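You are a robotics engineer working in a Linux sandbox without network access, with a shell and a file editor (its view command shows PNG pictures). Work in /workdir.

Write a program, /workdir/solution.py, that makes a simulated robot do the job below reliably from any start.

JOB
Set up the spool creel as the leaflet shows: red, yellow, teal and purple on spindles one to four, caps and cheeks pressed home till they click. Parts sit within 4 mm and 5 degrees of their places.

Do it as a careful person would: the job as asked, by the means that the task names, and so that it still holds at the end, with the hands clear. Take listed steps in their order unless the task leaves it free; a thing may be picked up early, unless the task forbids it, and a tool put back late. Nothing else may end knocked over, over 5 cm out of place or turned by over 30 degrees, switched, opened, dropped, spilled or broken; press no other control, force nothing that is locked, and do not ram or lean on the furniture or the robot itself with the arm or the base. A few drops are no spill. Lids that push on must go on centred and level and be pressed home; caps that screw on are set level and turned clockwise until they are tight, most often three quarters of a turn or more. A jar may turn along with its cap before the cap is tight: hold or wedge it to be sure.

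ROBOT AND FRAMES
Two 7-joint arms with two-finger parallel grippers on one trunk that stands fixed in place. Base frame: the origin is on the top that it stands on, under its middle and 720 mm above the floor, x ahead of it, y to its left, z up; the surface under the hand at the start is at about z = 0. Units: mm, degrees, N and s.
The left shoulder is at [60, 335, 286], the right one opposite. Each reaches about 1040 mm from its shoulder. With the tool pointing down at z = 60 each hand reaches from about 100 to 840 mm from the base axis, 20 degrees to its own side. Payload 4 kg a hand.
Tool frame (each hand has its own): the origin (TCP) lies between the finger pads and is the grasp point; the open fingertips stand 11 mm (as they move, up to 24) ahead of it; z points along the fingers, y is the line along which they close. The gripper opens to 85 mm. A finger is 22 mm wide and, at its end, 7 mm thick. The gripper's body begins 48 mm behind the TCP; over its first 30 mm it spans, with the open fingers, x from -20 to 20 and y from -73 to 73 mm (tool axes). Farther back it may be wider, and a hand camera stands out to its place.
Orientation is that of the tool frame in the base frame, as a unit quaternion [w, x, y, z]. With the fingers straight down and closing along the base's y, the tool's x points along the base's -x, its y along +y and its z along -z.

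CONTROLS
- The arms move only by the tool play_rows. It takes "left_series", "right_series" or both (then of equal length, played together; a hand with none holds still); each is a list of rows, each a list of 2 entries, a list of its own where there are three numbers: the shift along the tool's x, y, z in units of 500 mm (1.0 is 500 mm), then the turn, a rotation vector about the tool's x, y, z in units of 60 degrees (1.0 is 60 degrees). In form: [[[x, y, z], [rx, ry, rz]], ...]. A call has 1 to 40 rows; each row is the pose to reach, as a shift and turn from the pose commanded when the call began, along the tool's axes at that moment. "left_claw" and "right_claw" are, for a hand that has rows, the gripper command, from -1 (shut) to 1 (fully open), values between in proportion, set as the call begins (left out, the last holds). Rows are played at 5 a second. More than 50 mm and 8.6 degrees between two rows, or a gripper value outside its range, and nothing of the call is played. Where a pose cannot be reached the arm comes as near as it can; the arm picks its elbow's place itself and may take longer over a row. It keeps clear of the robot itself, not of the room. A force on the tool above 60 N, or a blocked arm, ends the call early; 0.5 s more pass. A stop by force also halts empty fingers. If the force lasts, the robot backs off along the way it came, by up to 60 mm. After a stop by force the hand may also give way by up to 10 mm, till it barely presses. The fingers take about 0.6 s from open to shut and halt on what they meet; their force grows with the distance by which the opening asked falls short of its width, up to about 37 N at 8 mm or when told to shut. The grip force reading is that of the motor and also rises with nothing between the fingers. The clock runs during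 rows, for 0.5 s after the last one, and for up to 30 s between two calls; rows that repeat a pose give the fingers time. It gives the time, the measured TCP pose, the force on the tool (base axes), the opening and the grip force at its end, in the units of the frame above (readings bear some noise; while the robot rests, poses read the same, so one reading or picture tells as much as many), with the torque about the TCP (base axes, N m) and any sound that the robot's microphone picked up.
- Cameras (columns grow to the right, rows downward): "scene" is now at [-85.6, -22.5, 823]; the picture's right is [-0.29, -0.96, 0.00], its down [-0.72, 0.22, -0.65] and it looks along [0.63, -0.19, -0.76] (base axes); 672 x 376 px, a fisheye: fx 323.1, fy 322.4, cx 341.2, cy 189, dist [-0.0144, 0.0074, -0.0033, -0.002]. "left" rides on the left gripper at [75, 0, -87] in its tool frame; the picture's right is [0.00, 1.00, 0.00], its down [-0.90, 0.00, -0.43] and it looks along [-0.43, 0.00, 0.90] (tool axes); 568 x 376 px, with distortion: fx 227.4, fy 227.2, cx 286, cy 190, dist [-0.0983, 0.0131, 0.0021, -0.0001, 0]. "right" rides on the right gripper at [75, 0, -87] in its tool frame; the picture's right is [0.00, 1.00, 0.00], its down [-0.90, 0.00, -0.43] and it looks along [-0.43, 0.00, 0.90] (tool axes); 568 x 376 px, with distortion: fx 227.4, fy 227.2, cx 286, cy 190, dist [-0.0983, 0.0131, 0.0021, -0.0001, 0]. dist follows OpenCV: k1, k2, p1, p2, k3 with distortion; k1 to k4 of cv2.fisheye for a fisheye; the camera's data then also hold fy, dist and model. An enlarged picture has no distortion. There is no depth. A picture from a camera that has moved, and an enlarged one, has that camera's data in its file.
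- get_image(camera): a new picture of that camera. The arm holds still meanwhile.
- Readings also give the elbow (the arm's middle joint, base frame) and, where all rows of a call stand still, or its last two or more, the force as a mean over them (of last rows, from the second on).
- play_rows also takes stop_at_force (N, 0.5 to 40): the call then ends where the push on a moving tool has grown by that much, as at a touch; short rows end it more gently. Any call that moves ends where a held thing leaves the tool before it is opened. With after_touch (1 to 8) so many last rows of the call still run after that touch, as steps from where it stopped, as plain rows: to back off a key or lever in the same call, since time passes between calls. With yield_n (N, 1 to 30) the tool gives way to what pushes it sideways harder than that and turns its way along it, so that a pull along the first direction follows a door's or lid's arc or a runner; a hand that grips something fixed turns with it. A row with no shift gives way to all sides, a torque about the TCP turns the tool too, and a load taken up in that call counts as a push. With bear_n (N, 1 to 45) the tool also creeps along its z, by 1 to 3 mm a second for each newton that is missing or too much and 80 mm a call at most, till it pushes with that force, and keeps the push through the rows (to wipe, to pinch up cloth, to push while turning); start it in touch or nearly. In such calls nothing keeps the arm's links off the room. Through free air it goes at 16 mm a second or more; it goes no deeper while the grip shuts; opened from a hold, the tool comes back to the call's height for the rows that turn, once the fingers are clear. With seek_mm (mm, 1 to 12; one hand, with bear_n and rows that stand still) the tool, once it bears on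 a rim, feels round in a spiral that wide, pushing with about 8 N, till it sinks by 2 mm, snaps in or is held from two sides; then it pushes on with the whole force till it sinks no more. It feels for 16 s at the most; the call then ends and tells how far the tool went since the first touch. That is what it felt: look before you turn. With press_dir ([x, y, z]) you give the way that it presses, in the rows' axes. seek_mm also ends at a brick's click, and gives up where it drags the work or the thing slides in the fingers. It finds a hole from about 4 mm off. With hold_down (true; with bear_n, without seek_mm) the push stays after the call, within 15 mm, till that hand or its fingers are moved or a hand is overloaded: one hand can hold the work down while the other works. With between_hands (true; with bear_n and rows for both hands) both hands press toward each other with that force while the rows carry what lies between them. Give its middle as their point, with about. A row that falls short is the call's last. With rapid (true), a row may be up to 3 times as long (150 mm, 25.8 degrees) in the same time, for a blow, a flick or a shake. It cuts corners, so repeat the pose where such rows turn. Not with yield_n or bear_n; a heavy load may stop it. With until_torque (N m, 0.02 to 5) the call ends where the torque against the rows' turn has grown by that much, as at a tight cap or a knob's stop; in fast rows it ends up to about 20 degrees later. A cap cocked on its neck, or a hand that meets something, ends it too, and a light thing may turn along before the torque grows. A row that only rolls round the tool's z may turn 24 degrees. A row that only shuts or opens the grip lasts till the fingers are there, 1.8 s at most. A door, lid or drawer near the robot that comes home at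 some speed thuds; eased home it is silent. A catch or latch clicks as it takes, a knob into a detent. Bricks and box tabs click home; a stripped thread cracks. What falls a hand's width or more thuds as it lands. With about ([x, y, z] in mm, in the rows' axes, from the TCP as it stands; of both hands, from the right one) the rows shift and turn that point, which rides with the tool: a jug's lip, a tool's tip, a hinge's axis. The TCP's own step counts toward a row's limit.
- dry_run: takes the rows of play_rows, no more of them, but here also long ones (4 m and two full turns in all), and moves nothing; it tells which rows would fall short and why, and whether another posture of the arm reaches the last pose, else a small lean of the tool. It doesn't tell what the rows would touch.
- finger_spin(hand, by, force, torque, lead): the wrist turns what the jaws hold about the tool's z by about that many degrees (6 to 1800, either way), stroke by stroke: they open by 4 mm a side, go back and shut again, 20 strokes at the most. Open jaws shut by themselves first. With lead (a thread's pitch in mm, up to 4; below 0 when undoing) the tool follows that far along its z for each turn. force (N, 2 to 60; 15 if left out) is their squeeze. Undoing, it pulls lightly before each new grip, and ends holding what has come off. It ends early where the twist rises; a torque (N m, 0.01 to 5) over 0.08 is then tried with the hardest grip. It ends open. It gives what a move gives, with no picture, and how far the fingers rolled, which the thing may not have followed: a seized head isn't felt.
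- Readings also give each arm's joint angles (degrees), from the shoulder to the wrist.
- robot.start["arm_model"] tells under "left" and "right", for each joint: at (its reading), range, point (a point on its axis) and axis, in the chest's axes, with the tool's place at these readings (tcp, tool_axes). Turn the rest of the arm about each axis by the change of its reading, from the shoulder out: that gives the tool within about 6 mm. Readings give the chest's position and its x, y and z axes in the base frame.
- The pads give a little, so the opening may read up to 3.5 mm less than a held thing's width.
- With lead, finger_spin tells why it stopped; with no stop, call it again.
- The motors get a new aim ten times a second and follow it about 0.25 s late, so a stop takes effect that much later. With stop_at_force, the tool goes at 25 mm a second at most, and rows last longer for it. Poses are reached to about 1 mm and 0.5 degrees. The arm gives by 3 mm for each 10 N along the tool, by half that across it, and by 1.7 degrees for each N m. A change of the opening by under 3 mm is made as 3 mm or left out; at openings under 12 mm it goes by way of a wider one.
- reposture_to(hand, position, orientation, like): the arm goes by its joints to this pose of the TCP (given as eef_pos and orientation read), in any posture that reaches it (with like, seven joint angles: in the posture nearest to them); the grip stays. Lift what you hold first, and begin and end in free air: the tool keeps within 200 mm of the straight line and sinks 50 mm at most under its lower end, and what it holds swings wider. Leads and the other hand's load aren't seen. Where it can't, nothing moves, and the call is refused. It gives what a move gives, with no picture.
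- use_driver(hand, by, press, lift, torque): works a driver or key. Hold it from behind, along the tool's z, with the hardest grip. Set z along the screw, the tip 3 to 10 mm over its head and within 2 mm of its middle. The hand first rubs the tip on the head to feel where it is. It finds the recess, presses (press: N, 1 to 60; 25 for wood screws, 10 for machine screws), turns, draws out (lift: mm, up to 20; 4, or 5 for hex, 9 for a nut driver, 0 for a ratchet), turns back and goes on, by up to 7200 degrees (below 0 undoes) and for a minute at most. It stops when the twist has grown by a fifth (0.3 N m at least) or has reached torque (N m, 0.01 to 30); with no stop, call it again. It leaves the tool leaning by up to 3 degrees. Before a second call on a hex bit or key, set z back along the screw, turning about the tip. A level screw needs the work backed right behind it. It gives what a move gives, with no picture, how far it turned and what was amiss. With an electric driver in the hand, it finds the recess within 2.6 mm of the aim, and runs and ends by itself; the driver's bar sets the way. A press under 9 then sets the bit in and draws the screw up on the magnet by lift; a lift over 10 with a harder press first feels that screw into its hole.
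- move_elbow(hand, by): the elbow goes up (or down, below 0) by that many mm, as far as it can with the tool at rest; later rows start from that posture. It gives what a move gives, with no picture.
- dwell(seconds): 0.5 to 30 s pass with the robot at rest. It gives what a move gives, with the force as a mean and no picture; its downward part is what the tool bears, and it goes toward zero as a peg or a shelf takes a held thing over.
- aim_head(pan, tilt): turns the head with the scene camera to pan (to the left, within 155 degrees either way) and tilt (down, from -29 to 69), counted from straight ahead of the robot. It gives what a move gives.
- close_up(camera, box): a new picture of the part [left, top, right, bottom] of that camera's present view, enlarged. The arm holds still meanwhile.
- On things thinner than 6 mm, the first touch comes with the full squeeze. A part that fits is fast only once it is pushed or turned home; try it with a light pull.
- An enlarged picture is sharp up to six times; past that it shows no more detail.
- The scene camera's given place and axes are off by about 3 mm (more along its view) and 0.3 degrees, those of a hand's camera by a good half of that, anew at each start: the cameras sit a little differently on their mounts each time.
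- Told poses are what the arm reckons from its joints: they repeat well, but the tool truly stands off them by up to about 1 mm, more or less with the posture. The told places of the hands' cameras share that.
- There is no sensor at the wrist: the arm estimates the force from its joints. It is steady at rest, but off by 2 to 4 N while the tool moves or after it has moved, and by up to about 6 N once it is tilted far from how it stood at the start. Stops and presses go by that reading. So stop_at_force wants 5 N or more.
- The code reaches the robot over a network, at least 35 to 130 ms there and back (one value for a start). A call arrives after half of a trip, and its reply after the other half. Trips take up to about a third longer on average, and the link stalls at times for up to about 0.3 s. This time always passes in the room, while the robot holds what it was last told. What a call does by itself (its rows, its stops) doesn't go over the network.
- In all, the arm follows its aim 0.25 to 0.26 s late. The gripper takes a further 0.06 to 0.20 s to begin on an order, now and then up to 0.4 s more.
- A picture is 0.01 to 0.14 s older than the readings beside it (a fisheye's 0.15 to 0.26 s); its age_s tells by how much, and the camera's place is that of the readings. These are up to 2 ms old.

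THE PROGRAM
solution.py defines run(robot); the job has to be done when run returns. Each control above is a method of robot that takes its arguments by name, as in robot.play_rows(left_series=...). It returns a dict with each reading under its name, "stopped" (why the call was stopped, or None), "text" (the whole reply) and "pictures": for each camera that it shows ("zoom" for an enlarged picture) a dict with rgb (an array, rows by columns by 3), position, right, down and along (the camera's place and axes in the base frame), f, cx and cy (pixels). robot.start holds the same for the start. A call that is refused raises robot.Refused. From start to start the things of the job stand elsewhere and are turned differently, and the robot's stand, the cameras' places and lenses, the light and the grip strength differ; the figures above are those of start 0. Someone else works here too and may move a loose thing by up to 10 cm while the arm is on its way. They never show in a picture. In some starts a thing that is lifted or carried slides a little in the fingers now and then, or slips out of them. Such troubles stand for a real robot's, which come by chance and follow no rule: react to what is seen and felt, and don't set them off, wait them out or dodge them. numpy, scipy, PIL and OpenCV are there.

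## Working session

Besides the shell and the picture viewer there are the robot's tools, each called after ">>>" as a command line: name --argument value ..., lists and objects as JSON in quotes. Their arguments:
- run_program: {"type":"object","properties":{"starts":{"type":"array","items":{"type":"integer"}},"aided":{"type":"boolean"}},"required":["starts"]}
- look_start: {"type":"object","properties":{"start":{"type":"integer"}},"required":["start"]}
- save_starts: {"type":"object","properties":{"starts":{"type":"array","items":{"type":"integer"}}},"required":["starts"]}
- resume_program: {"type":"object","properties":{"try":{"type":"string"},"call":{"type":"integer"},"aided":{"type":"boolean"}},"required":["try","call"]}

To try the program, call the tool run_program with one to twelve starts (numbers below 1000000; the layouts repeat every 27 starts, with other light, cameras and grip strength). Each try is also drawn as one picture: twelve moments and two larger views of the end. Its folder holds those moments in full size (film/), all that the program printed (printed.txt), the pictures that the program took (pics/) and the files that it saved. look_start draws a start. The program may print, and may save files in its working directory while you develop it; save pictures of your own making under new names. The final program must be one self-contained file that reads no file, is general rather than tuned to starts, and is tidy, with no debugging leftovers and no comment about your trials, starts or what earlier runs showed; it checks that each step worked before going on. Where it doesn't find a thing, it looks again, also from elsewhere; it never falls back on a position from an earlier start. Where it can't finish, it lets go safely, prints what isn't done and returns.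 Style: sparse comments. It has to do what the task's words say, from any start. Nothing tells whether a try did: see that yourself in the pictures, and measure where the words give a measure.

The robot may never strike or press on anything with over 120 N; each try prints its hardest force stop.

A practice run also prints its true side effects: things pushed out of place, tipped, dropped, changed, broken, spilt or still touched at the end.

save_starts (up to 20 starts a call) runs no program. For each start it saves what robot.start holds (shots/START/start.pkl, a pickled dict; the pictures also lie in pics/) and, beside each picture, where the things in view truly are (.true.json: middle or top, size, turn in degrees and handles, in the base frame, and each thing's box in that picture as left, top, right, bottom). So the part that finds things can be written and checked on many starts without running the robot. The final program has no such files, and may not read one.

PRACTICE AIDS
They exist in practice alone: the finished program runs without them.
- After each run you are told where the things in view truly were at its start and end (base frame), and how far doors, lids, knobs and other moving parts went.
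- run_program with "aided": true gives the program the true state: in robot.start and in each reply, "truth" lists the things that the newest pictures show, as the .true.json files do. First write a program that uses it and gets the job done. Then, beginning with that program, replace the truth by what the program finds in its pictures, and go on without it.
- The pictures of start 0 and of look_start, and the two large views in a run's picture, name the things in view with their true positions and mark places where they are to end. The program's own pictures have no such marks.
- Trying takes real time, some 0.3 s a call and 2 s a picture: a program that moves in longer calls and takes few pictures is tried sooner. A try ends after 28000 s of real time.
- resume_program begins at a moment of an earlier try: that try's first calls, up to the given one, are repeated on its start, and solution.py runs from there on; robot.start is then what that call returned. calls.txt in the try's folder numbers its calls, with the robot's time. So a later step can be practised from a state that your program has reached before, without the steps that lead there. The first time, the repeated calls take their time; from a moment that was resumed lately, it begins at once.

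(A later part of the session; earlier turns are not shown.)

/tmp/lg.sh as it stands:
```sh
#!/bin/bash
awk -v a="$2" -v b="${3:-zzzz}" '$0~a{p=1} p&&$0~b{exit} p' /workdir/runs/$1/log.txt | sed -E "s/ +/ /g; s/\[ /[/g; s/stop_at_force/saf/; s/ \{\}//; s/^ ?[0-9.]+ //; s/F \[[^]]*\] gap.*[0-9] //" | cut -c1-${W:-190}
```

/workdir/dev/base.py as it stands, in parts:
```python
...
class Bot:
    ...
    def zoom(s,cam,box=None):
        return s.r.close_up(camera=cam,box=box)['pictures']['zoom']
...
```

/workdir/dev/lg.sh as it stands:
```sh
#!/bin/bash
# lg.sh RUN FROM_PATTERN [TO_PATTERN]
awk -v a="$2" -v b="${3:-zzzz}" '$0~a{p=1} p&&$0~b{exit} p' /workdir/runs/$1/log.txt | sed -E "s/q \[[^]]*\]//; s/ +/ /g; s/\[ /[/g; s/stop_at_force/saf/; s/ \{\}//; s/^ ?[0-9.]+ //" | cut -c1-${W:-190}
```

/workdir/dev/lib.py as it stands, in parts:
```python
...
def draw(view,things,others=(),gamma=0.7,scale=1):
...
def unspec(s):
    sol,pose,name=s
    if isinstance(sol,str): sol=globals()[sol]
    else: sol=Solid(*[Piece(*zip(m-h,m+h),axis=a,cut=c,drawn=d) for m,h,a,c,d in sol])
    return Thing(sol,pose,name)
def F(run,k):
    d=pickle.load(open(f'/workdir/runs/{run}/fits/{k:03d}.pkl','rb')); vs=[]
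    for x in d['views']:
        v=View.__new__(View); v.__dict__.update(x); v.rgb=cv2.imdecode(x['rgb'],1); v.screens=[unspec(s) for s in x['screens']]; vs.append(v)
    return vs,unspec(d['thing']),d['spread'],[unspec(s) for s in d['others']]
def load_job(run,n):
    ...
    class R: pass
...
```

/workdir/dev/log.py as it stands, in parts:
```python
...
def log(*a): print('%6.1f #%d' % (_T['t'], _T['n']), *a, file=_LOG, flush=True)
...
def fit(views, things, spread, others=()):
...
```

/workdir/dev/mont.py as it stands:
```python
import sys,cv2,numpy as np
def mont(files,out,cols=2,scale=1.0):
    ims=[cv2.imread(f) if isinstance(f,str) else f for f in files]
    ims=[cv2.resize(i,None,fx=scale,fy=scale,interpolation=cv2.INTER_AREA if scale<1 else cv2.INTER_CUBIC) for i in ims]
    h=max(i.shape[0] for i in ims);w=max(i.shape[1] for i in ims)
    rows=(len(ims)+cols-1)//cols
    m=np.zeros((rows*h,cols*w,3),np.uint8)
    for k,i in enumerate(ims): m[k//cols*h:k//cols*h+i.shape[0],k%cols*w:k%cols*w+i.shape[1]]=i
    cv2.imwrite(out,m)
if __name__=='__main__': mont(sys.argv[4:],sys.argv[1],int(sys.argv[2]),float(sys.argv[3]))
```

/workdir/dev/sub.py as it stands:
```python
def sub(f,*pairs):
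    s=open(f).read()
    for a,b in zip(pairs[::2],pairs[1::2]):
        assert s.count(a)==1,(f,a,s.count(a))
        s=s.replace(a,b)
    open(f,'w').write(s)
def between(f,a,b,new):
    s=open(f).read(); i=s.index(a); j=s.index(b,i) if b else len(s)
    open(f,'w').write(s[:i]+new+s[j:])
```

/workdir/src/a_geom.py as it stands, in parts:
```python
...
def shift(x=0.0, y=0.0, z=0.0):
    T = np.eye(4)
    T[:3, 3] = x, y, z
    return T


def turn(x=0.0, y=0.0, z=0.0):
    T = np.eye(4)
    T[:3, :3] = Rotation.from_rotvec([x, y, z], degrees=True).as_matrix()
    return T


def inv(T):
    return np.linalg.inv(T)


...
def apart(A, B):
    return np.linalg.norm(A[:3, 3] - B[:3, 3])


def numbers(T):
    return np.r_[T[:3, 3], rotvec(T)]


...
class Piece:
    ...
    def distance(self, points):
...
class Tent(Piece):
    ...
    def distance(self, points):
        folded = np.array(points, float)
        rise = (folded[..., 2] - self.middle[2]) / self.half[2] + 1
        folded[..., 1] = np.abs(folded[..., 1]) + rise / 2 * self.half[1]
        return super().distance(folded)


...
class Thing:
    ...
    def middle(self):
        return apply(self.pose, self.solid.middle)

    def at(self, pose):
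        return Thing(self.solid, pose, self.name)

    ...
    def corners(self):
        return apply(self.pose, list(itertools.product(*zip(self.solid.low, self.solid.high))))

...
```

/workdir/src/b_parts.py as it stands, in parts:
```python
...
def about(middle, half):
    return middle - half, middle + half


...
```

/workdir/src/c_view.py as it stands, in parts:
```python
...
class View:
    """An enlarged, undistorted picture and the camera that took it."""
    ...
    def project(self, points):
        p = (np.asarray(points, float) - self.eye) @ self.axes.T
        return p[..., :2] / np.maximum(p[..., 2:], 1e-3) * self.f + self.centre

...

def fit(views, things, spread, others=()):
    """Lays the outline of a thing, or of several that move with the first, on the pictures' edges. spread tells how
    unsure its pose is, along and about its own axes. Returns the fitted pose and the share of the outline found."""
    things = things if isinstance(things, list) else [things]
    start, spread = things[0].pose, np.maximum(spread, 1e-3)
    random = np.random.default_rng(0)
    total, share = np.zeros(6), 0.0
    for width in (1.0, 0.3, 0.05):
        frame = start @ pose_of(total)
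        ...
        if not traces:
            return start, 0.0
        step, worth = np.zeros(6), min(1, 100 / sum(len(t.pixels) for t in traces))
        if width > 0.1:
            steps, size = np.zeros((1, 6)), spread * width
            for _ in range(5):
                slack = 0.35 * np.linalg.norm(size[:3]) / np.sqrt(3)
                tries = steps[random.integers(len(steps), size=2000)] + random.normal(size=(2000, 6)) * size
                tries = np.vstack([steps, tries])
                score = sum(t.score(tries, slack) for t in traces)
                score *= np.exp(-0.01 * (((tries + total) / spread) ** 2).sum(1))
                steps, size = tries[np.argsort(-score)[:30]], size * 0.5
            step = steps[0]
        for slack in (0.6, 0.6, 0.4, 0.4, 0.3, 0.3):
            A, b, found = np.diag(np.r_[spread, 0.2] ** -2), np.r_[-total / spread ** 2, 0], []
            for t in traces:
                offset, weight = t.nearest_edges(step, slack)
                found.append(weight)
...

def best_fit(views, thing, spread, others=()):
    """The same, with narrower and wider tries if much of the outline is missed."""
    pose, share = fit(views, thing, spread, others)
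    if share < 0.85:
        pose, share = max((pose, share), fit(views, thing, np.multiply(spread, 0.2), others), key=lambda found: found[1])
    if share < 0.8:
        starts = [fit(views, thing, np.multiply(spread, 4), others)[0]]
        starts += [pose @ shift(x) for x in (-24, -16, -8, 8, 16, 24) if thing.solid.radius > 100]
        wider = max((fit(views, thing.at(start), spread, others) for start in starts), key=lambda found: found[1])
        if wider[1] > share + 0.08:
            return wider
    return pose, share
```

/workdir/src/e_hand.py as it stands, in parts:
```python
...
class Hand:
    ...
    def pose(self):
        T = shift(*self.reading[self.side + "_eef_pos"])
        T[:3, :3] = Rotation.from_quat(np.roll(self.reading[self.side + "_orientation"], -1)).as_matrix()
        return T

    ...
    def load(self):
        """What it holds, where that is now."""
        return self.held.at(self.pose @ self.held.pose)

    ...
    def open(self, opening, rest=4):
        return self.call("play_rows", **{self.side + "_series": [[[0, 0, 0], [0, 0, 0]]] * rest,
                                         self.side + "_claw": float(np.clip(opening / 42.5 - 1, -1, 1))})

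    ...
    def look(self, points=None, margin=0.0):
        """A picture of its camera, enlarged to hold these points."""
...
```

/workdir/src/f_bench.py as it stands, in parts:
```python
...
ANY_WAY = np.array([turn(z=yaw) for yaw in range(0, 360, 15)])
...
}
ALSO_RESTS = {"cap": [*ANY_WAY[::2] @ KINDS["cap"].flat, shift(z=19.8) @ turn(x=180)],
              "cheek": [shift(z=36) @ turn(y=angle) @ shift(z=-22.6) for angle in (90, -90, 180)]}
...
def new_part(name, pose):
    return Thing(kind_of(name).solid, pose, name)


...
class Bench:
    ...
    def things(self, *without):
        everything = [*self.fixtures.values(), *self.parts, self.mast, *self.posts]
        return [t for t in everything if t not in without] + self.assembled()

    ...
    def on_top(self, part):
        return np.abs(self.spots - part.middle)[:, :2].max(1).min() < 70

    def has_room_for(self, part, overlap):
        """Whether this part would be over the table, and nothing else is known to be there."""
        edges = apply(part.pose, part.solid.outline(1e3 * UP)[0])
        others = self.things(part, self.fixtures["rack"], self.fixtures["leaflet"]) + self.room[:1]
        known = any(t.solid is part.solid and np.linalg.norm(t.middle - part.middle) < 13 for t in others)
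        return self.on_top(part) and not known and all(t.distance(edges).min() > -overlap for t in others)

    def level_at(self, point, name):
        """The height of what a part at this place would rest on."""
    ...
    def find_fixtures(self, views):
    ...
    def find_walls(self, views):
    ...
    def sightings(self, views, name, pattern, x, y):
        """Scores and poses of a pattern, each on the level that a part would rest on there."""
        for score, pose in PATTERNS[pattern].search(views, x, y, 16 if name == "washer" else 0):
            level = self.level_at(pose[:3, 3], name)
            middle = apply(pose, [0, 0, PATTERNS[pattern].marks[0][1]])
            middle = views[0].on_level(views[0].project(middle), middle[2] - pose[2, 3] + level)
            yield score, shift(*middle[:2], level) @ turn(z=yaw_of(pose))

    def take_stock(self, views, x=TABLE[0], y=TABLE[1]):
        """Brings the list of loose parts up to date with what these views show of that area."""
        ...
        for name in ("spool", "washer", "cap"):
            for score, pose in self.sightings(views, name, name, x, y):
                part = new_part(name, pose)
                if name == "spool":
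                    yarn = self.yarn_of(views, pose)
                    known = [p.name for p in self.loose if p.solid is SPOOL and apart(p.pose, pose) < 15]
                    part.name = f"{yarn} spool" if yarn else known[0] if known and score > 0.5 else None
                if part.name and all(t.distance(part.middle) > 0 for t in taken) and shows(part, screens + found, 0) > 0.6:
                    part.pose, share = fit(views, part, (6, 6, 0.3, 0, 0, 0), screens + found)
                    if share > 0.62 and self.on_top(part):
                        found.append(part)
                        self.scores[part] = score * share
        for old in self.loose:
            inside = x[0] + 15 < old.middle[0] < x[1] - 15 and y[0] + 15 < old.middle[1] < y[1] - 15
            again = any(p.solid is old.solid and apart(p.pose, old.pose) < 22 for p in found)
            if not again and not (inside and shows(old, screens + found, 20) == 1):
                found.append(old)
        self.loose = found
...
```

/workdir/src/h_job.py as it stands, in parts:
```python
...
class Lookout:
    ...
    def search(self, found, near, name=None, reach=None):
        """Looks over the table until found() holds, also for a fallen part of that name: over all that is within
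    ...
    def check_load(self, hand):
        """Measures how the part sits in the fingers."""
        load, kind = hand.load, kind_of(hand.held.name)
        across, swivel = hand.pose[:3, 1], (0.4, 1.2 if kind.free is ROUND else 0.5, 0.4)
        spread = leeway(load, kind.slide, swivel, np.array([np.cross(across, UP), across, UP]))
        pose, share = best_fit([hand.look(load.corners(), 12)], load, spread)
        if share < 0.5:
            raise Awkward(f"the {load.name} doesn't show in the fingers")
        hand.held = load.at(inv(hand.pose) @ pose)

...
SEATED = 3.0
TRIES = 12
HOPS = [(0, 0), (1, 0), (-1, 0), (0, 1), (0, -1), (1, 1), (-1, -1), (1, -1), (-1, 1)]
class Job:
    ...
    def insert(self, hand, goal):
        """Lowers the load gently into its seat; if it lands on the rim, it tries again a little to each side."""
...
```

View /workdir/pics/m.png

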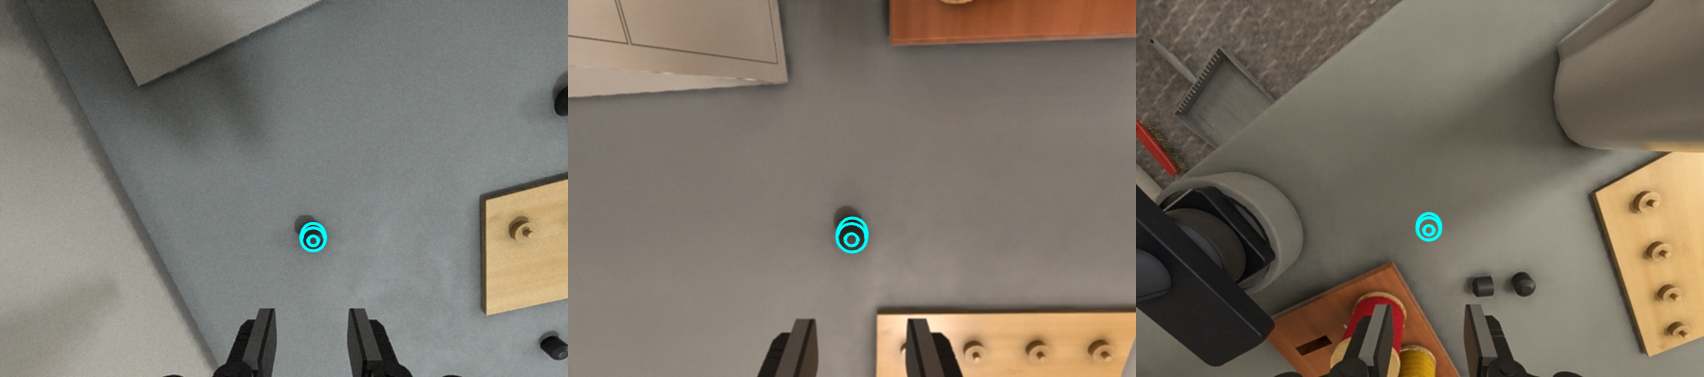

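```bash
cd /workdir && cat > /tmp/t.py <<'E'
from lib import *
ims=[]
for run,n,f,cap in (('029_start57',223,269,(586,420)),('029_start60',284,329,(455,310))):
    job=load_job(run,n); b=job.bench
    f=f'runs/{run}/pics/{f}_zoom.json'; d=json.load(open(f)); d['rgb']=cv2.imread(f[:-4]+'png')[...,::-1]; v=View(d)
    area=about(cap[0],130),about(cap[1],130)
    s,p=next(b.sightings([v],'cap','cap',*area)); part=new_part('cap',p)
    for fn,sp in ((fit,6),(fit,4),(fit,3),(best_fit,6)):
        q,sh=fn([v],part,(sp,sp,.3,0,0,0)); print(run,fn.__name__,sp,p[:3,3],q[:3,3],sh)
    q,sh=fit([v],part,(6,6,.3,0,0,0))
    u=v.project(part.middle).astype(int)*5
    for t in ([],[part.at(q)]): ims.append(draw(v,t,gamma=.7,scale=5)[u[1]-140:u[1]+140,u[0]-140:u[0]+140])
    b.take_stock([v],*area); print([p.middle.round() for p in b.loose])
cv2.imwrite('pics/m.png',np.hstack(ims))
E
dev/py /tmp/t.py
```

```text
029_start57 fit 6 [586.02 413.98   0.  ] [590.11 411.31   0.02] 0.48125
029_start57 fit 4 [586.02 413.98   0.  ] [590.06 411.42   0.02] 0.475
029_start57 fit 3 [586.02 413.98   0.  ] [590.06 411.4    0.02] 0.475
029_start57 best_fit 6 [586.02 413.98   0.  ] [587.16 415.68   0.  ] 0.6625
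[array([657., 494.,  10.]), array([360., 604.,  10.]), array([370., 369.,  10.]), array([338., 300.,  10.])]
029_start60 fit 6 [455. 304.   0.] [458.06 301.64   0.01] 0.56875
029_start60 fit 4 [455. 304.   0.] [458.03 301.56   0.01] 0.58125
029_start60 fit 3 [455. 304.   0.] [458.05 301.57   0.  ] 0.5875
029_start60 best_fit 6 [455. 304.   0.] [458.06 301.64   0.01] 0.56875
[array([124., 107.,  10.])]
```

View /workdir/pics/m.png

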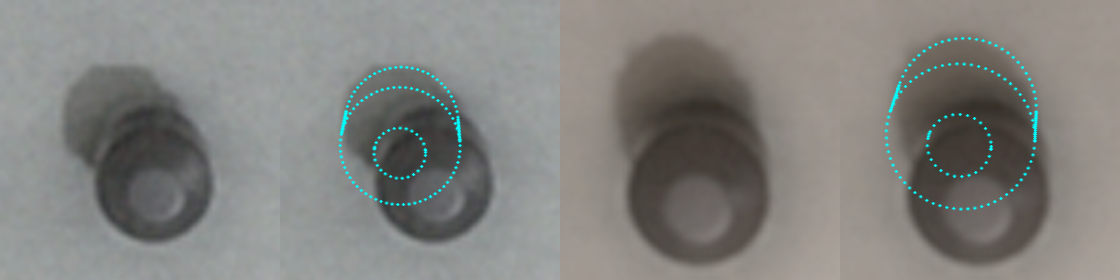

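```bash
cd /workdir && cp src/c_view.py /tmp/c_view_old.py && cat > /tmp/e.py <<'E'
import sys; sys.path.insert(0,'dev')
from sub import *
sub('src/c_view.py',
'''                tries = np.vstack([steps, tries])
''','''                tries = np.vstack([steps, tries, random.normal(size=(700, 6)) * spread * width])
''')
sub('src/f_bench.py',
'''        others = self.things(part, self.fixtures["rack"], self.fixtures["leaflet"]) + self.room[:1]
        known = any(t.solid is part.solid and np.linalg.norm(t.middle - part.middle) < 13 for t in others)
        return self.on_top(part) and not known and all(t.distance(edges).min() > -overlap for t in others)
''','''        others = self.things(part, self.fixtures["rack"], self.fixtures["leaflet"]) + self.room[:1]
        known = any(t.solid is part.solid and np.linalg.norm(t.middle - part.middle) < 13 for t in others)
        in_the_open = self.on_top(part) and self.fixtures["leaflet"].distance(part.middle) > 2
        return in_the_open and not known and all(t.distance(edges).min() > -overlap for t in others)
''')
sub('src/h_job.py','TRIES = 12','TRIES = 20')
E
python3 /tmp/e.py; dev/py /tmp/t.py; cat > /tmp/reg.py <<'E'
from lib import *
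import re
from multiprocessing import Pool
src=open('/tmp/c_view_old.py').read(); G=dict(globals()); exec(src[src.index('def fit('):src.index('def best_fit')],G); old=G['fit']
def one(a):
    run,k,who=a
    vs,th,sp,oth=F(run,k); d=pickle.load(open(f'/workdir/runs/{run}/fits/{k:03d}.pkl','rb')); ths=[th]+[unspec(s) for s in d.get('more',())]
    (p,s),(q,t)=old(vs,ths,sp,oth),fit(vs,ths,sp,oth)
    return run,k,who,th.name,s,t,np.linalg.norm(th.at(p).middle-th.at(q).middle)
jobs=[]
for f in sorted(glob.glob('runs/029*/log.txt')):
    for m in re.finditer(r' fit (\d+) (fetch\*|check_load\*|examine\*|aim|fitted) ',open(f).read()): jobs.append((f.split('/')[1],int(m[1]),m[2]))
with Pool(2) as pool: R=pool.map(one,jobs)
print(len(R))
for r in R:
    if r[6]>0.8 and max(r[4:6])>.6: print(*r[:4],'%.2f -> %.2f  %.1f'%r[4:])
E
time dev/py /tmp/reg.py
```

```text
029_start57 fit 6 [586.02 413.98   0.  ] [590.06 411.39   0.02] 0.475
029_start57 fit 4 [586.02 413.98   0.  ] [590.06 411.44   0.02] 0.48125
029_start57 fit 3 [586.02 413.98   0.  ] [590.03 411.45   0.02] 0.4875
029_start57 best_fit 6 [586.02 413.98   0.  ] [587.16 415.6    0.  ] 0.68125
[array([657., 494.,  10.]), array([360., 604.,  10.]), array([370., 369.,  10.]), array([338., 300.,  10.])]
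029_start60 fit 6 [455. 304.   0.] [458.04 301.56   0.01] 0.58125
029_start60 fit 4 [455. 304.   0.] [458.05 301.57   0.01] 0.5875
029_start60 fit 3 [455. 304.   0.] [457.99 301.55   0.01] 0.575
029_start60 best_fit 6 [455. 304.   0.] [458.04 301.56   0.01] 0.58125
[array([124., 107.,  10.])]
1644
029_start54 60 examine* teal spool 0.81 -> 0.89  1.3
029_start54 116 check_load* reed 0.95 -> 0.96  1.0
029_start55 185 fitted base 0.87 -> 0.88  4.5
029_start56 155 examine* bar 0.75 -> 0.76  1.5
029_start59 144 examine* bar 0.65 -> 0.71  2.0
029_start60 133 fetch* cheek 0.89 -> 0.88  1.0
029_start60 175 check_load* bar 0.75 -> 0.75  1.0
029_start61 85 check_load* cap 0.91 -> 0.92  1.5
029_start61 103 fetch* cap 0.00 -> 0.66  1.7
029_start61 197 examine* bar 0.76 -> 0.82  3.0
029_start62 99 fitted rack 0.89 -> 0.83  1.2
029_start65 51 check_load* yellow spool 0.73 -> 0.89  1.0
029_start65 235 examine* bar 0.71 -> 0.73  1.7
real	6m32.637s
user	12m58.636s
sys	0m0.985s
```

```bash
cd /workdir && cp /tmp/c_view_old.py src/c_view.py && ls shots runs/029_start54/pics | head -50 | tr '\n' ' '; cat > /tmp/surv.py <<'E'
from lib import *
from multiprocessing import Pool
def one(run):
    s=int(run.split('start')[1])%27
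    job=load_job(run,0); b=job.bench; vs=[]
    for f in sorted(glob.glob(f'runs/{run}/pics/*zoom.json'))[:3]:
        d=json.load(open(f)); d['rgb']=cv2.imread(f[:-4]+'png')[...,::-1]; vs.append(View(d))
    b.find_fixtures(vs); b.find_walls(vs); t=time.process_time(); b.take_stock(vs)
    return run,'%.1fs'%(time.process_time()-t),len(b.loose),' '.join('%.2f@%d,%d'%(b.scores[p],*p.middle[:2]) for p in b.loose if p.name=='cap')
with Pool(2) as pool:
    for r in pool.map(one,[r for r in sorted(os.listdir('runs')) if r[:3] in ('028','029')]): print(*r)
E
dev/py /tmp/surv.py; cat > /tmp/e.py <<'E'
import sys; sys.path.insert(0,'dev')
from sub import *
sub('src/f_bench.py',
'''                    part.pose, share = fit(views, part, (6, 6, 0.3, 0, 0, 0), screens + found)
''','''                    starts = [pose, *[pose @ T @ shift(5) for T in ANY_WAY[::4] if name == "cap"]]
                    part.pose, share = best_of(fit(views, part.at(T), (6, 6, 0.3, 0, 0, 0), screens + found) for T in starts)
''')
sub('src/c_view.py',
'''def best_fit(views, thing, spread, others=()):
    """The same, with narrower and wider tries if much of the outline is missed."""''','''def best_of(fits):
    return max(fits, key=lambda found: found[1])


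def best_fit(views, thing, spread, others=()):
    """A fit, with narrower and wider tries if much of the outline is missed."""''',
'max((pose, share), fit(views, thing, np.multiply(spread, 0.2), others), key=lambda found: found[1])','best_of([(pose, share), fit(views, thing, np.multiply(spread, 0.2), others)])',
'max((fit(views, thing.at(start), spread, others) for start in starts), key=lambda found: found[1])','best_of(fit(views, thing.at(start), spread, others) for start in starts)')
E
python3 /tmp/e.py; echo; dev/py /tmp/surv.py; dev/py /tmp/t.py | grep array
```

```text
runs/029_start54/pics: 000_left.json 000_left.png 000_right.json 000_right.png 000_scene.json 000_scene.png 007_scene.json 007_scene.png 008_zoom.json 008_zoom.png 009_zoom.json 009_zoom.png 010_zoom.json 010_zoom.png 014_zoom.json 014_zoom.png 017_zoom.json 017_zoom.png 019_zoom.json 019_zoom.png 024_zoom.json 024_zoom.png 030_zoom.json 030_zoom.png 033_zoom.json 033_zoom.png 036_zoom.json 036_zoom.png 039_zoom.json 039_zoom.png 041_zoom.json 041_zoom.png 045_zoom.json 045_zoom.png 046_zoom.json 046_zoom.png 049_zoom.json 049_zoom.png 056_zoom.json 056_zoom.png 057_zoom.json 057_zoom.png 058_zoom.json 058_zoom.png 066_zoom.json 066_zoom.png 070_zoom.json 070_zoom.png 071_zoom.json 028_start29 4.4s 12 0.81@241,424 0.80@254,240 0.77@337,419 0.78@479,325
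028_start30 3.8s 11 0.84@371,371 0.81@589,422 0.80@364,612 0.75@340,302
028_start38 4.0s 12 0.68@85,150 0.68@184,203 0.66@289,194 0.57@587,270
028_start39 3.8s 11 0.70@475,553 0.68@512,357 0.61@153,305 0.55@367,341
028_start40 3.6s 12 0.76@399,422 0.72@298,115 0.73@613,167 0.73@489,323
028_start41 2.6s 10 0.79@230,709 0.79@142,359
029_start54 3.7s 12 0.81@271,343 0.79@425,371 0.74@531,74 0.70@123,27
029_start55 3.6s 12 0.78@173,154 0.79@391,375 0.76@109,257 0.74@481,232
029_start56 3.5s 11 0.78@260,247 0.75@485,333 0.72@343,427 0.71@246,432
029_start57 3.4s 12 0.81@370,372 0.79@587,423 0.75@362,613 0.69@338,302
029_start58 3.0s 12 0.81@306,116 0.79@288,42 0.74@605,95 0.73@602,149
029_start59 3.3s 11 0.81@298,130 0.80@162,154 0.80@310,59
029_start60 3.7s 11 0.81@176,357 0.77@451,312 0.74@122,108
029_start61 4.1s 11 0.82@232,201 0.81@276,140 0.59@245,396
029_start62 3.7s 12 0.73@127,222 0.69@444,311 0.70@450,136 0.70@576,125
029_start63 3.4s 12 0.84@270,380 0.72@541,263 0.70@376,68 0.72@191,124
029_start64 3.5s 12 0.77@304,84 0.75@203,102 0.74@350,58 0.76@306,36
029_start65 4.0s 12 0.84@190,204 0.82@296,197 0.74@598,276 0.72@91,151

028_start29 9.8s 12 0.82@241,424 0.80@254,240 0.78@337,419 0.80@479,325
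028_start30 8.0s 11 0.84@371,371 0.81@589,422 0.81@364,612 0.75@340,302
028_start38 9.7s 12 0.69@85,150 0.69@184,203 0.66@289,194 0.57@587,270
028_start39 10.1s 12 0.71@475,553 0.68@512,357 0.61@153,305 0.55@367,341 0.54@255,193
028_start40 8.2s 12 0.76@399,422 0.73@298,115 0.74@613,167 0.73@489,323
028_start41 4.2s 10 0.80@230,709 0.79@142,359
029_start54 8.6s 12 0.82@271,343 0.79@425,371 0.74@531,74 0.71@123,27
029_start55 9.3s 12 0.79@173,154 0.79@391,375 0.77@109,257 0.75@481,232
029_start56 10.6s 11 0.79@260,247 0.75@485,333 0.72@343,427 0.72@246,432
029_start57 7.8s 12 0.81@370,372 0.79@587,423 0.75@362,613 0.69@338,302
029_start58 8.7s 12 0.82@306,116 0.79@288,42 0.74@605,95 0.73@602,149
029_start59 7.8s 12 0.81@298,130 0.80@162,154 0.77@183,64 0.80@310,59
029_start60 8.2s 11 0.81@176,357 0.79@451,312 0.74@122,108
029_start61 10.2s 11 0.83@232,201 0.82@276,140 0.59@245,396
029_start62 9.9s 12 0.74@127,222 0.69@444,311 0.70@450,136 0.70@576,125
029_start63 8.3s 12 0.84@270,380 0.72@541,263 0.71@376,68 0.72@191,124
029_start64 8.5s 12 0.78@304,84 0.77@203,102 0.75@350,58 0.76@306,36
029_start65 11.2s 12 0.85@190,204 0.83@296,197 0.75@598,276 0.72@91,151
[array([586., 420.,  10.]), array([657., 493.,  10.]), array([360., 604.,  10.]), array([370., 369.,  10.]), array([338., 300.,  10.])]
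[array([456., 310.,  10.]), array([124., 107.,  10.])]
```

```bash
cd /workdir && cat > /tmp/e.py <<'E'
import sys; sys.path.insert(0,'dev')
from sub import *
sub('src/f_bench.py',
'''                    starts = [pose, *[pose @ T @ shift(5) for T in ANY_WAY[::4] if name == "cap"]]
''','''                    starts = [pose, *pose @ OFF_SHADOW] if name == "cap" else [pose]
''',
'''ALSO_RESTS = {"cap": [*ANY_WAY[::2]''','''OFF_SHADOW = ANY_WAY[::4] @ shift(5)    # a cap's shadow draws its pattern to one side
ALSO_RESTS = {"cap": [*OFF_SHADOW, *ANY_WAY[::2]''')
E
python3 /tmp/e.py; cat > /tmp/t.py <<'E'
from lib import *
vs,th,sp,oth=F('029_start61',155); print(sp); R=[]
for z in (0,-3,-6,-9):
  for x in (-4,0,4):
    for r in (-4,0,4):
        p,s=fit(vs,th.at(th.pose@shift(x,0,z)@shift(z=45)@turn(y=r)@shift(z=-45)),sp,oth); R.append((s,numbers(inv(th.pose)@p),p))
R.sort(key=lambda r:-r[0])
for r in R[:8]: print('%.2f'%r[0],r[1])
cv2.imwrite('pics/m.png',np.hstack([draw(vs[0],[th.at(p)],scale=2)[:,400:740] for p in (th.pose,R[0][2],R[4][2])]+[draw(vs[0],[],scale=2)[:,400:740]]))
E
dev/py /tmp/t.py; grep -h 'check_load\* ' runs/02[6-9]*/log.txt | awk '{for(i=1;i<=NF;i++) if($i=="share"){s=$(i+1); n=$(i-1)}; if(s<0.8) print n, s}' | sort | awk '{a[$1]=a[$1]" "$2} END{for(k in a) print k":"a[k]}' | cut -c1-420
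```

```text
[1.2 0.4 1.5 0.4 0.5 0.4]
0.76 [-2.52 -0.49 -9.25 -0.11  3.6   0.48]
0.76 [ 0.05 -0.72  0.57  0.22 -0.24 -0.05]
0.75 [ 7.16 -0.35 -1.79  0.18 -3.9  -0.02]
0.74 [ 0.03 -0.45 -5.   -0.31 -0.44  0.66]
0.74 [ 0.62 -0.42 -5.51 -0.26 -0.49  0.68]
0.74 [  3.56  -0.33 -11.58   0.15   0.34   0.26]
0.74 [ 4.58 -0.38  2.64  0.25 -0.08  0.05]
0.73 [ 4.92 -0.23 -0.61  0.06 -3.21  0.4 ]
cap: 0.53 0.57 0.65 0.73 0.73 0.75 0.75 0.76 0.76 0.76 0.77 0.77 0.78 0.78 0.78 0.79 0.79 0.79 0.79 0.79 0.79 0.79 0.79
cheek: 0.53 0.56 0.65 0.70 0.72 0.72 0.72 0.73 0.73 0.75 0.75 0.77 0.77 0.78 0.79 0.79
spool: 0.14 0.27 0.34 0.35 0.54 0.67 0.76 0.79
bar: 0.53 0.59 0.65 0.67 0.67 0.68 0.69 0.71 0.71 0.72 0.72 0.72 0.73 0.73 0.73 0.73 0.74 0.75 0.75 0.76 0.77 0.77 0.78
```

View /workdir/pics/m.png

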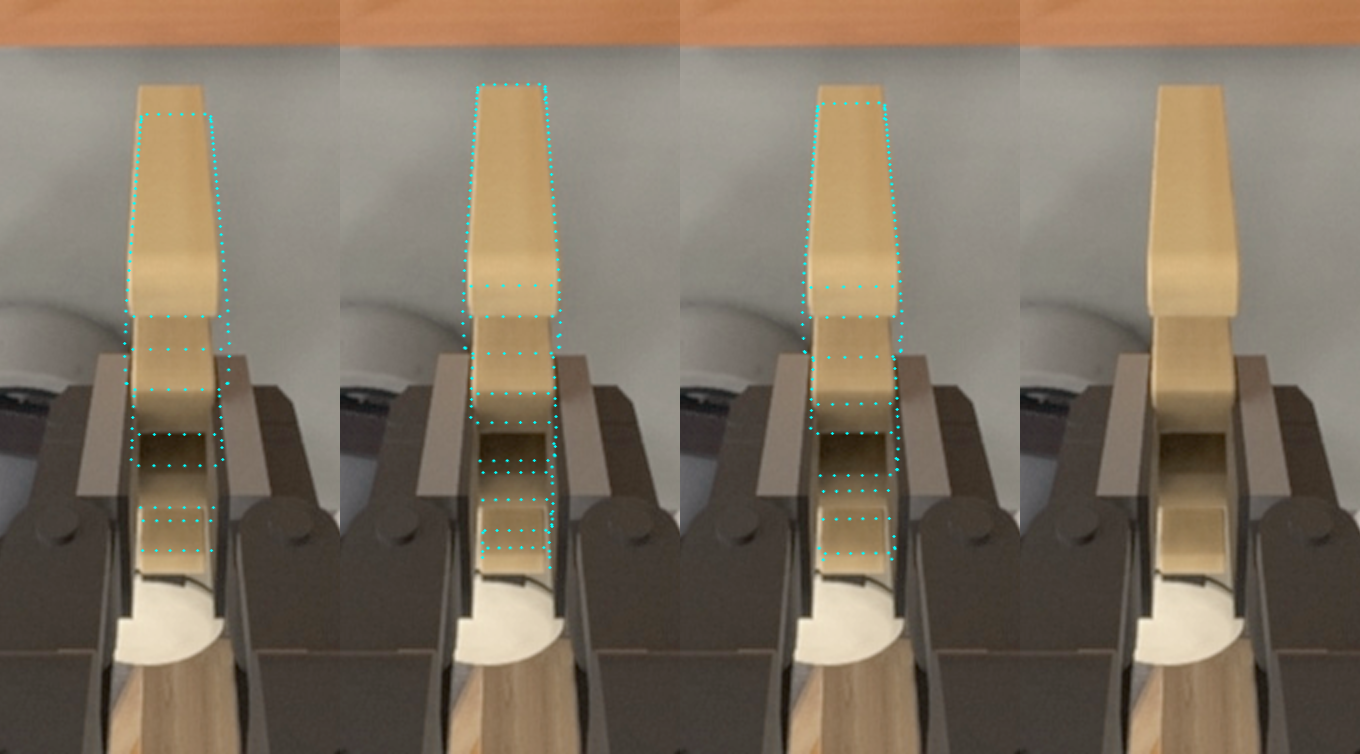

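```bash
cd /workdir && cat > /tmp/t.py <<'E'
from lib import *
vs,th,sp,oth=F('029_start61',155); print(sp); R=[]
for z in (2,-2,-6):
  for x in (-4,0,4):
    for r in (-20,-16,-12,-8,8,12,16,20):
        p,s=fit(vs,th.at(th.pose@shift(x,0,z)@shift(z=45)@turn(y=r)@shift(z=-45)),(2,.4,2,.4,2,.4),oth); R.append((s,numbers(inv(th.pose@shift(z=45))@p@shift(z=45)),p))
R.sort(key=lambda r:-r[0])
for r in R[:6]: print('%.2f'%r[0],r[1])
cv2.imwrite('pics/m.png',np.hstack([draw(vs[0],[th.at(r[2])],scale=2)[:,400:740] for r in R[:3]]))
E
dev/py /tmp/t.py;  grep -h 'check_load\* ' runs/02[1-9]*/log.txt | python3 -c "
import sys,re,numpy as np
for l in sys.stdin:
    m=re.search(r'check_load\* (.*) share ([\d.]+) moved \[([^]]*)\]',l); v=np.array(m[3].split(),float)
    if float(m[2])>.82 and (np.linalg.norm(v[:3])>3.5 or np.linalg.norm(v[3:])>2.5): print(m[1],m[2],v)
" | head -40
```

```text
[1.2 0.4 1.5 0.4 0.5 0.4]
0.79 [ 5.98 -0.2  -3.45 -0.2  12.73  0.59]
0.79 [ 5.56 -0.45  3.   -0.15 12.49  0.19]
0.78 [ 6.99 -0.53  2.27 -0.1  11.79  0.15]
0.77 [ 4.46 -0.23 -1.64 -0.17 12.08  0.52]
0.77 [ 1.76 -0.84  2.82  0.51 -6.25 -0.17]
0.77 [  0.46  -0.67  -6.18   0.37 -10.9   -0.09]
cap 0.92 [ 0.81 -0.22 -1.62  0.4   2.52 -0.  ]
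washer 0.95 [-4.95 -1.18  0.56  0.07 -0.22 -0.  ]
yellow spool 0.97 [  1.49  -0.59 -11.35   0.23  -0.05  -0.  ]
yellow spool 0.96 [ 0.26  0.17 -5.01  0.18  0.04  0.  ]
cap 0.85 [-1.31 -0.77 -1.69  0.17  3.44 -0.  ]
cheek 0.94 [ 1.12  0.09 -4.09 -0.04 -1.37 -0.28]
teal spool 0.83 [ 3.44 -1.06 -1.52  0.6  -1.14  0.  ]
cap 0.84 [ 0.19 -0.31 -1.92 -0.03  3.41 -0.  ]
cap 0.95 [-1.07 -0.81 -0.11  0.62  3.04 -0.  ]
cap 0.85 [-1.31 -1.25 -0.29  0.43  4.51 -0.  ]
washer 0.99 [ 3.95  1.74  0.41 -1.87 -3.44  0.  ]
purple spool 0.96 [ -0.52  -0.87 -16.23   0.16   0.13   0.  ]
cap 0.89 [-1.71 -1.36 -1.86  0.51  2.86  0.  ]
cap 0.88 [-1.58  0.13 -2.51  0.07  3.17 -0.  ]
```

```bash
cd /workdir && cat > /tmp/t.py <<'E'
from lib import *
vs,th,sp,oth=F('029_start61',155); print(sp); R=[]
for z in (-7,-10,-13,-16,-19):
  for x in (-4,-2,0,2,4):
    for r in (-3,0,3):
        p,s=fit(vs,th.at(th.pose@shift(x,-.5,z)@shift(z=45)@turn(y=r)@shift(z=-45)),sp,oth); R.append((s,numbers(inv(th.pose@shift(z=45))@p@shift(z=45)),p))
R.sort(key=lambda r:-r[0])
for r in R[:6]: print('%.2f'%r[0],r[1])
cv2.imwrite('pics/m.png',np.hstack([draw(vs[0],[th.at(r[2])],scale=2)[:,400:740] for r in R[:3]]))
E
dev/py /tmp/t.py;  W=170 dev/lg.sh 029_start61 '#474 fit 158' '#492' | head; grep -E '#4(7[4-9]|8[0-9]) ' runs/029_start61/log.txt | sed -E "s/q \[[^]]*\]//; s/ +/ /g" | cut -c1-150 | grep -v settle | tail -12
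```

```text
[1.2 0.4 1.5 0.4 0.5 0.4]
0.86 [  1.07  -0.61 -14.58  -0.25   0.3    0.13]
0.83 [  1.59  -0.49 -15.08  -0.25   0.08   0.34]
0.83 [  1.54  -0.48 -15.05  -0.26   0.22   0.35]
0.83 [  1.1   -0.49 -14.59  -0.25   0.16   0.34]
0.83 [  1.33  -0.47 -14.84  -0.26   0.18   0.36]
0.82 [  0.89  -0.45 -14.44  -0.27   0.27   0.4 ]
 920.0 #474 fit 156 check_load* cheek share 0.56 moved [ 0.02 -0.12 0.1 0.04 -0. 0.08] at [189.4 -19.32 150.2 ] -165.3 err 
 920.0 #474 fit 157 check_load* cheek share 0.70 moved [ 0.92 -1.4 4.56 -0.53 0.9 -0.88] at [188.21 -18.3 154.66] -166.2 err 
 920.0 #474 fit 158 <genexpr> cheek share 0.73 moved [-0.09 -0.05 0.03 -0.01 0.05 -0.07] at [188.29 -18.24 154.69] -166.3 err 
 920.0 #475 fit 159 fitted base share 0.91 moved [ 0.22 -0.16 -0.19 0. -0. -0.15] at [286.89 -71.62 -0.19] -75.3 err 
 920.0 #476 fit 160 aim base share 0.92 moved [-0.07 0.17 -0. 0. 0. -0. ] at [287.04 -71.51 -0.19] -75.3 err 
 920.0 #476 INSERT left 
 927.7 #477 play l approach 10 {'stop_at_force': 10} [224.7 15.3 97.5] F [ 0.6 -1.2 1.5] gap 11.9 41.4 
 930.2 #479 play l insert 11 {'stop_at_force': 8} [225.1 15.3 92.6] F [0.3 0.1 2.4] gap 11.9 41.9 STOP
 931.2 #480 play l insert 2 {} [224.8 15.6 97.3] F [ 0.5 -1.5 -0.4] gap 11.9 42.1 
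 935.9 #484 play l insert 11 {'stop_at_force': 8} [223. 14.4 92.5] F [ 3.8 -0.2 1.5] gap 11.9 41.9 STOP
 936.9 #485 play l insert 2 {} [221.5 14.4 96.5] F [ 6.2 -1.3 -0.8] gap 11.9 42.2 
 941.5 #489 play l insert 11 {'stop_at_force': 8} [226.5 15.5 92.7] F [ 0.6 -1.1 1.4] gap 11.9 41.6 STOP
```

```bash
cd /workdir && cat > /tmp/e.py <<'E'
import sys; sys.path.insert(0,'dev')
from sub import *
between('src/c_view.py','def best_fit(',None,'''def best_fit(views, thing, spread, others=(), also=()):
    """A fit. If much of the outline is missed, it tries narrower and wider ones, and also these other poses."""
    pose, share = fit(views, thing, spread, others)
    starts = []
    if share < 0.87:
        pose, share = best_of([(pose, share), fit(views, thing, np.multiply(spread, 0.2), others)])
        starts += also
    if share < 0.8:
        starts += [fit(views, thing, np.multiply(spread, 4), others)[0]]
        starts += [pose @ shift(x) for x in (-24, -16, -8, 8, 16, 24) if thing.solid.radius > 100]
    return best_of([(pose, share), *(found for start in starts if (found := fit(views, thing.at(start), spread, others))[1] > share + 0.08)])
''')
sub('src/c_view.py','''    return best_of([(pose, share), *(found for start in starts if (found := fit(views, thing.at(start), spread, others))[1] > share + 0.08)])
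''','''    wider = [fit(views, thing.at(start), spread, others) for start in starts]
    return best_of([(pose, share), *[found for found in wider if found[1] > share + 0.08]])
''')
sub('src/h_job.py','''        pose, share = best_fit([hand.look(load.corners(), 12)], load, spread)
''','''        slid = [shift(z=-by) @ load.pose for by in range(3, 22, 3)]
        pose, share = best_fit([hand.look(load.corners(), 12)], load, spread, also=slid)
''')
E
python3 /tmp/e.py; cat > /tmp/reg.py <<'E'
from lib import *
import re
from multiprocessing import Pool
def one(a):
    run,k=a
    vs,th,sp,oth=F(run,k)
    (p,s),(q,t)=best_fit(vs,th,sp,oth),best_fit(vs,th,sp,oth,also=[shift(z=-by) @ th.pose for by in range(3, 22, 3)])
    return run,k,th.name,s,t,(th.at(q).middle-th.middle).round(1),np.linalg.norm(th.at(p).middle-th.at(q).middle)
jobs=[]
for f in sorted(glob.glob('runs/02[2-9]*/log.txt')):
    last=None
    for m in re.finditer(r'#(\d+) +fit (\d+) check_load\* .* share ([\d.]+)',open(f).read()):
        if m[1]!=last and float(m[3])<.87: jobs.append((f.split('/')[1],int(m[2])))
        last=m[1]
with Pool(2) as pool: R=pool.map(one,jobs)
print(len(R))
for r in R:
    if r[6]>0.3 or r[4]<.76: print(*r[:3],'%.2f -> %.2f'%r[3:5],r[5])
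E
time dev/py /tmp/reg.py
```

```text
104
026_start31 30 cheek 0.68 -> 0.88 [ -2.   -0.3 -12.2]
026_start32 144 bar 0.69 -> 0.75 [  1.3  -4.7 -18. ]
026_start36 83 bar 0.72 -> 0.88 [ 1.   1.1 -3.2]
028_start39 113 teal spool 0.34 -> 0.34 [-0.6  6.8  6.4]
029_start56 175 bar 0.74 -> 0.74 [ 0.5 -0.3  0. ]
029_start57 203 bar 0.71 -> 0.71 [ 1.4 -0.4  0.6]
029_start60 173 bar 0.72 -> 0.72 [ 0.5 -0.5  0.2]
029_start61 155 cheek 0.76 -> 0.76 [-0.2  0.8  0.6]
real	1m43.115s
user	3m19.568s
sys	0m0.967s
```

```bash
cd /workdir && cat > /tmp/reg.py <<'E'
from lib import *
import re
from multiprocessing import Pool
def one(a):
    run,k=a
    vs,th,sp,oth=F(run,k)
    p,s=best_fit(vs,th,sp,oth); r=[fit(vs,th.at(shift(z=-by) @ th.pose),sp,oth) for by in range(3, 22, 3)]
    q,t=best_of([x for x in r if apart(x[0],p)>2.5] or [(p,0)])
    return run,k,th.name,s,t,(th.at(p).middle-th.middle).round(1),(th.at(q).middle-th.middle).round(1)
jobs=[]
for f in sorted(glob.glob('runs/02[2-9]*/log.txt')):
    last=None
    for m in re.finditer(r'#(\d+) +fit (\d+) check_load\* (.*) share ([\d.]+)',open(f).read()):
        if m[1]!=last and float(m[4])<(.93 if m[3] in('cheek','reed') else .87) and m[3]!='bar': jobs.append((f.split('/')[1],int(m[2])))
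        last=m[1]
with Pool(2) as pool: R=pool.map(one,jobs)
print(len(R))
for r in sorted(R,key=lambda r:r[2]):
    if r[4]>r[3]-.03: print(*r[:3],'%.2f -> %.2f'%r[3:5],*r[5:])
print(np.percentile([r[3] for r in R if r[2]=='cheek'],[0,10,50,90]))
E
time dev/py /tmp/reg.py
```

```text
131
022_start10 102 cap 0.85 -> 0.84 [-2.2 -0.9  0.4] [-4.  -3.3 -4.9]
022_start17 74 cap 0.86 -> 0.86 [ 0.1  0.8 -1.2] [ 1.8  0.8 -3.7]
022_start18 109 cap 0.78 -> 0.80 [ 0.   0.  -0.1] [-1.2 -4.4 -7.9]
022_start9 90 cap 0.83 -> 0.82 [ 0.7  1.  -1.3] [ 3.8 -2.1 -9.1]
024_start10 84 cap 0.85 -> 0.82 [-1.2 -1.3 -1.5] [-0.7 -5.  -8.2]
024_start10 104 cap 0.83 -> 0.84 [-1.1 -0.7  0.5] [-3.3 -3.2 -5.3]
025_start27 172 cap 0.77 -> 0.78 [-0.1  0.   0.3] [-1.7 -1.  -2.5]
025_start27 182 cap 0.81 -> 0.82 [ 0.2 -0.3  1. ] [ 0.6  1.3 -1.3]
027_start29 101 cap 0.81 -> 0.78 [ 0.8 -1.  -1.1] [ 2.7 -4.2 -7.6]
027_start30 226 cap 0.84 -> 0.84 [-0.5  0.5 -0.1] [  1.8  -3.6 -14. ]
027_start30 241 cap 0.81 -> 0.86 [-0.1  0.2 -0.1] [-1.6 -2.1 -3.8]
027_start30 247 cap 0.83 -> 0.81 [-1.1  0.1  0.5] [-1.9 -1.2 -1.5]
027_start30 267 cap 0.85 -> 0.85 [-0.7  0.1  0.6] [-1.3  2.1 -2.3]
027_start30 280 cap 0.80 -> 0.83 [ 0.2 -0.   0.5] [-0.2  1.6 -2.1]
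027_start30 293 cap 0.82 -> 0.83 [-0.5  0.1 -0.2] [ 1.2  1.2 -3.1]
027_start37 122 cap 0.84 -> 0.81 [-0.1 -0.5  0.1] [-0.7 -4.1 -6.3]
027_start37 163 cap 0.84 -> 0.82 [ 1.3 -1.3 -0.3] [ 4.7  1.2 -7.6]
028_start30 186 cap 0.86 -> 0.84 [-1.6 -0.2 -0.7] [-4.2 -3.5 -7.8]
029_start60 112 cap 0.81 -> 0.79 [-2.  -1.  -0.3] [-2.6 -5.3 -7.9]
029_start64 100 cap 0.82 -> 0.80 [ 0.4  0.3 -0.3] [-1.3 -0.7 -3.1]
029_start64 112 cap 0.79 -> 0.80 [ 0.2 -0.8 -0.8] [-1.4 -3.6 -6.9]
029_start65 196 cap 0.83 -> 0.80 [-0.2  0.1 -0.1] [-1.5 -3.4 -6.2]
022_start17 96 cheek 0.80 -> 0.85 [-0.6  0.5  0. ] [ 0.4  0.6 -4.3]
026_start31 30 cheek 0.68 -> 0.88 [-2.2 -0.3  1.1] [ -2.   -0.3 -12.2]
026_start34 20 cheek 0.87 -> 0.89 [0.9 0.8 2.5] [-1.6  0.3 -4.3]
029_start56 119 cheek 0.79 -> 0.84 [-0.3  0.  -2.1] [ 1.1 -0.2 -5.5]
029_start57 166 cheek 0.90 -> 0.88 [-0.3 -0.7  0.5] [ 0.6 -0.7 -2. ]
029_start59 126 cheek 0.90 -> 0.90 [-1.3  0.8 -1. ] [-0.7  0.7 -3.6]
029_start61 155 cheek 0.76 -> 0.83 [-0.2  0.8  0.6] [ -1.1   0.2 -14.6]
029_start63 156 cheek 0.80 -> 0.82 [-0.1 -0.7 -0.9] [ 1.  -0.7 -6.3]
022_start10 131 reed 0.90 -> 0.99 [ 0.1 -1.   1.1] [ 0.  -0.  -5.8]
022_start10 135 reed 0.90 -> 0.88 [-0.3 -2.8  0.8] [-0.4 -0.9 -3.3]
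022_start19 135 reed 0.92 -> 0.93 [-2.6 -0.3 -0.5] [ -4.9  -0.1 -14.1]
024_start19 131 reed 0.88 -> 0.92 [-0.  -0.7 -2.2] [ -0.7  -0.8 -10.5]
026_start34 45 reed 0.87 -> 0.89 [ 0.9 -0.   1. ] [ 1.1 -0.1 -9. ]
026_start35 54 reed 0.92 -> 0.93 [ 0.2 -0.4  1.4] [ 0.2 -0.8 -1.4]
029_start64 157 reed 0.94 -> 0.94 [ 1.2 -0.3 -0.3] [ 1.  -0.8 -9.5]
[0.68 0.81 0.88 0.91]
real	1m52.802s
user	3m34.636s
sys	0m0.991s
```

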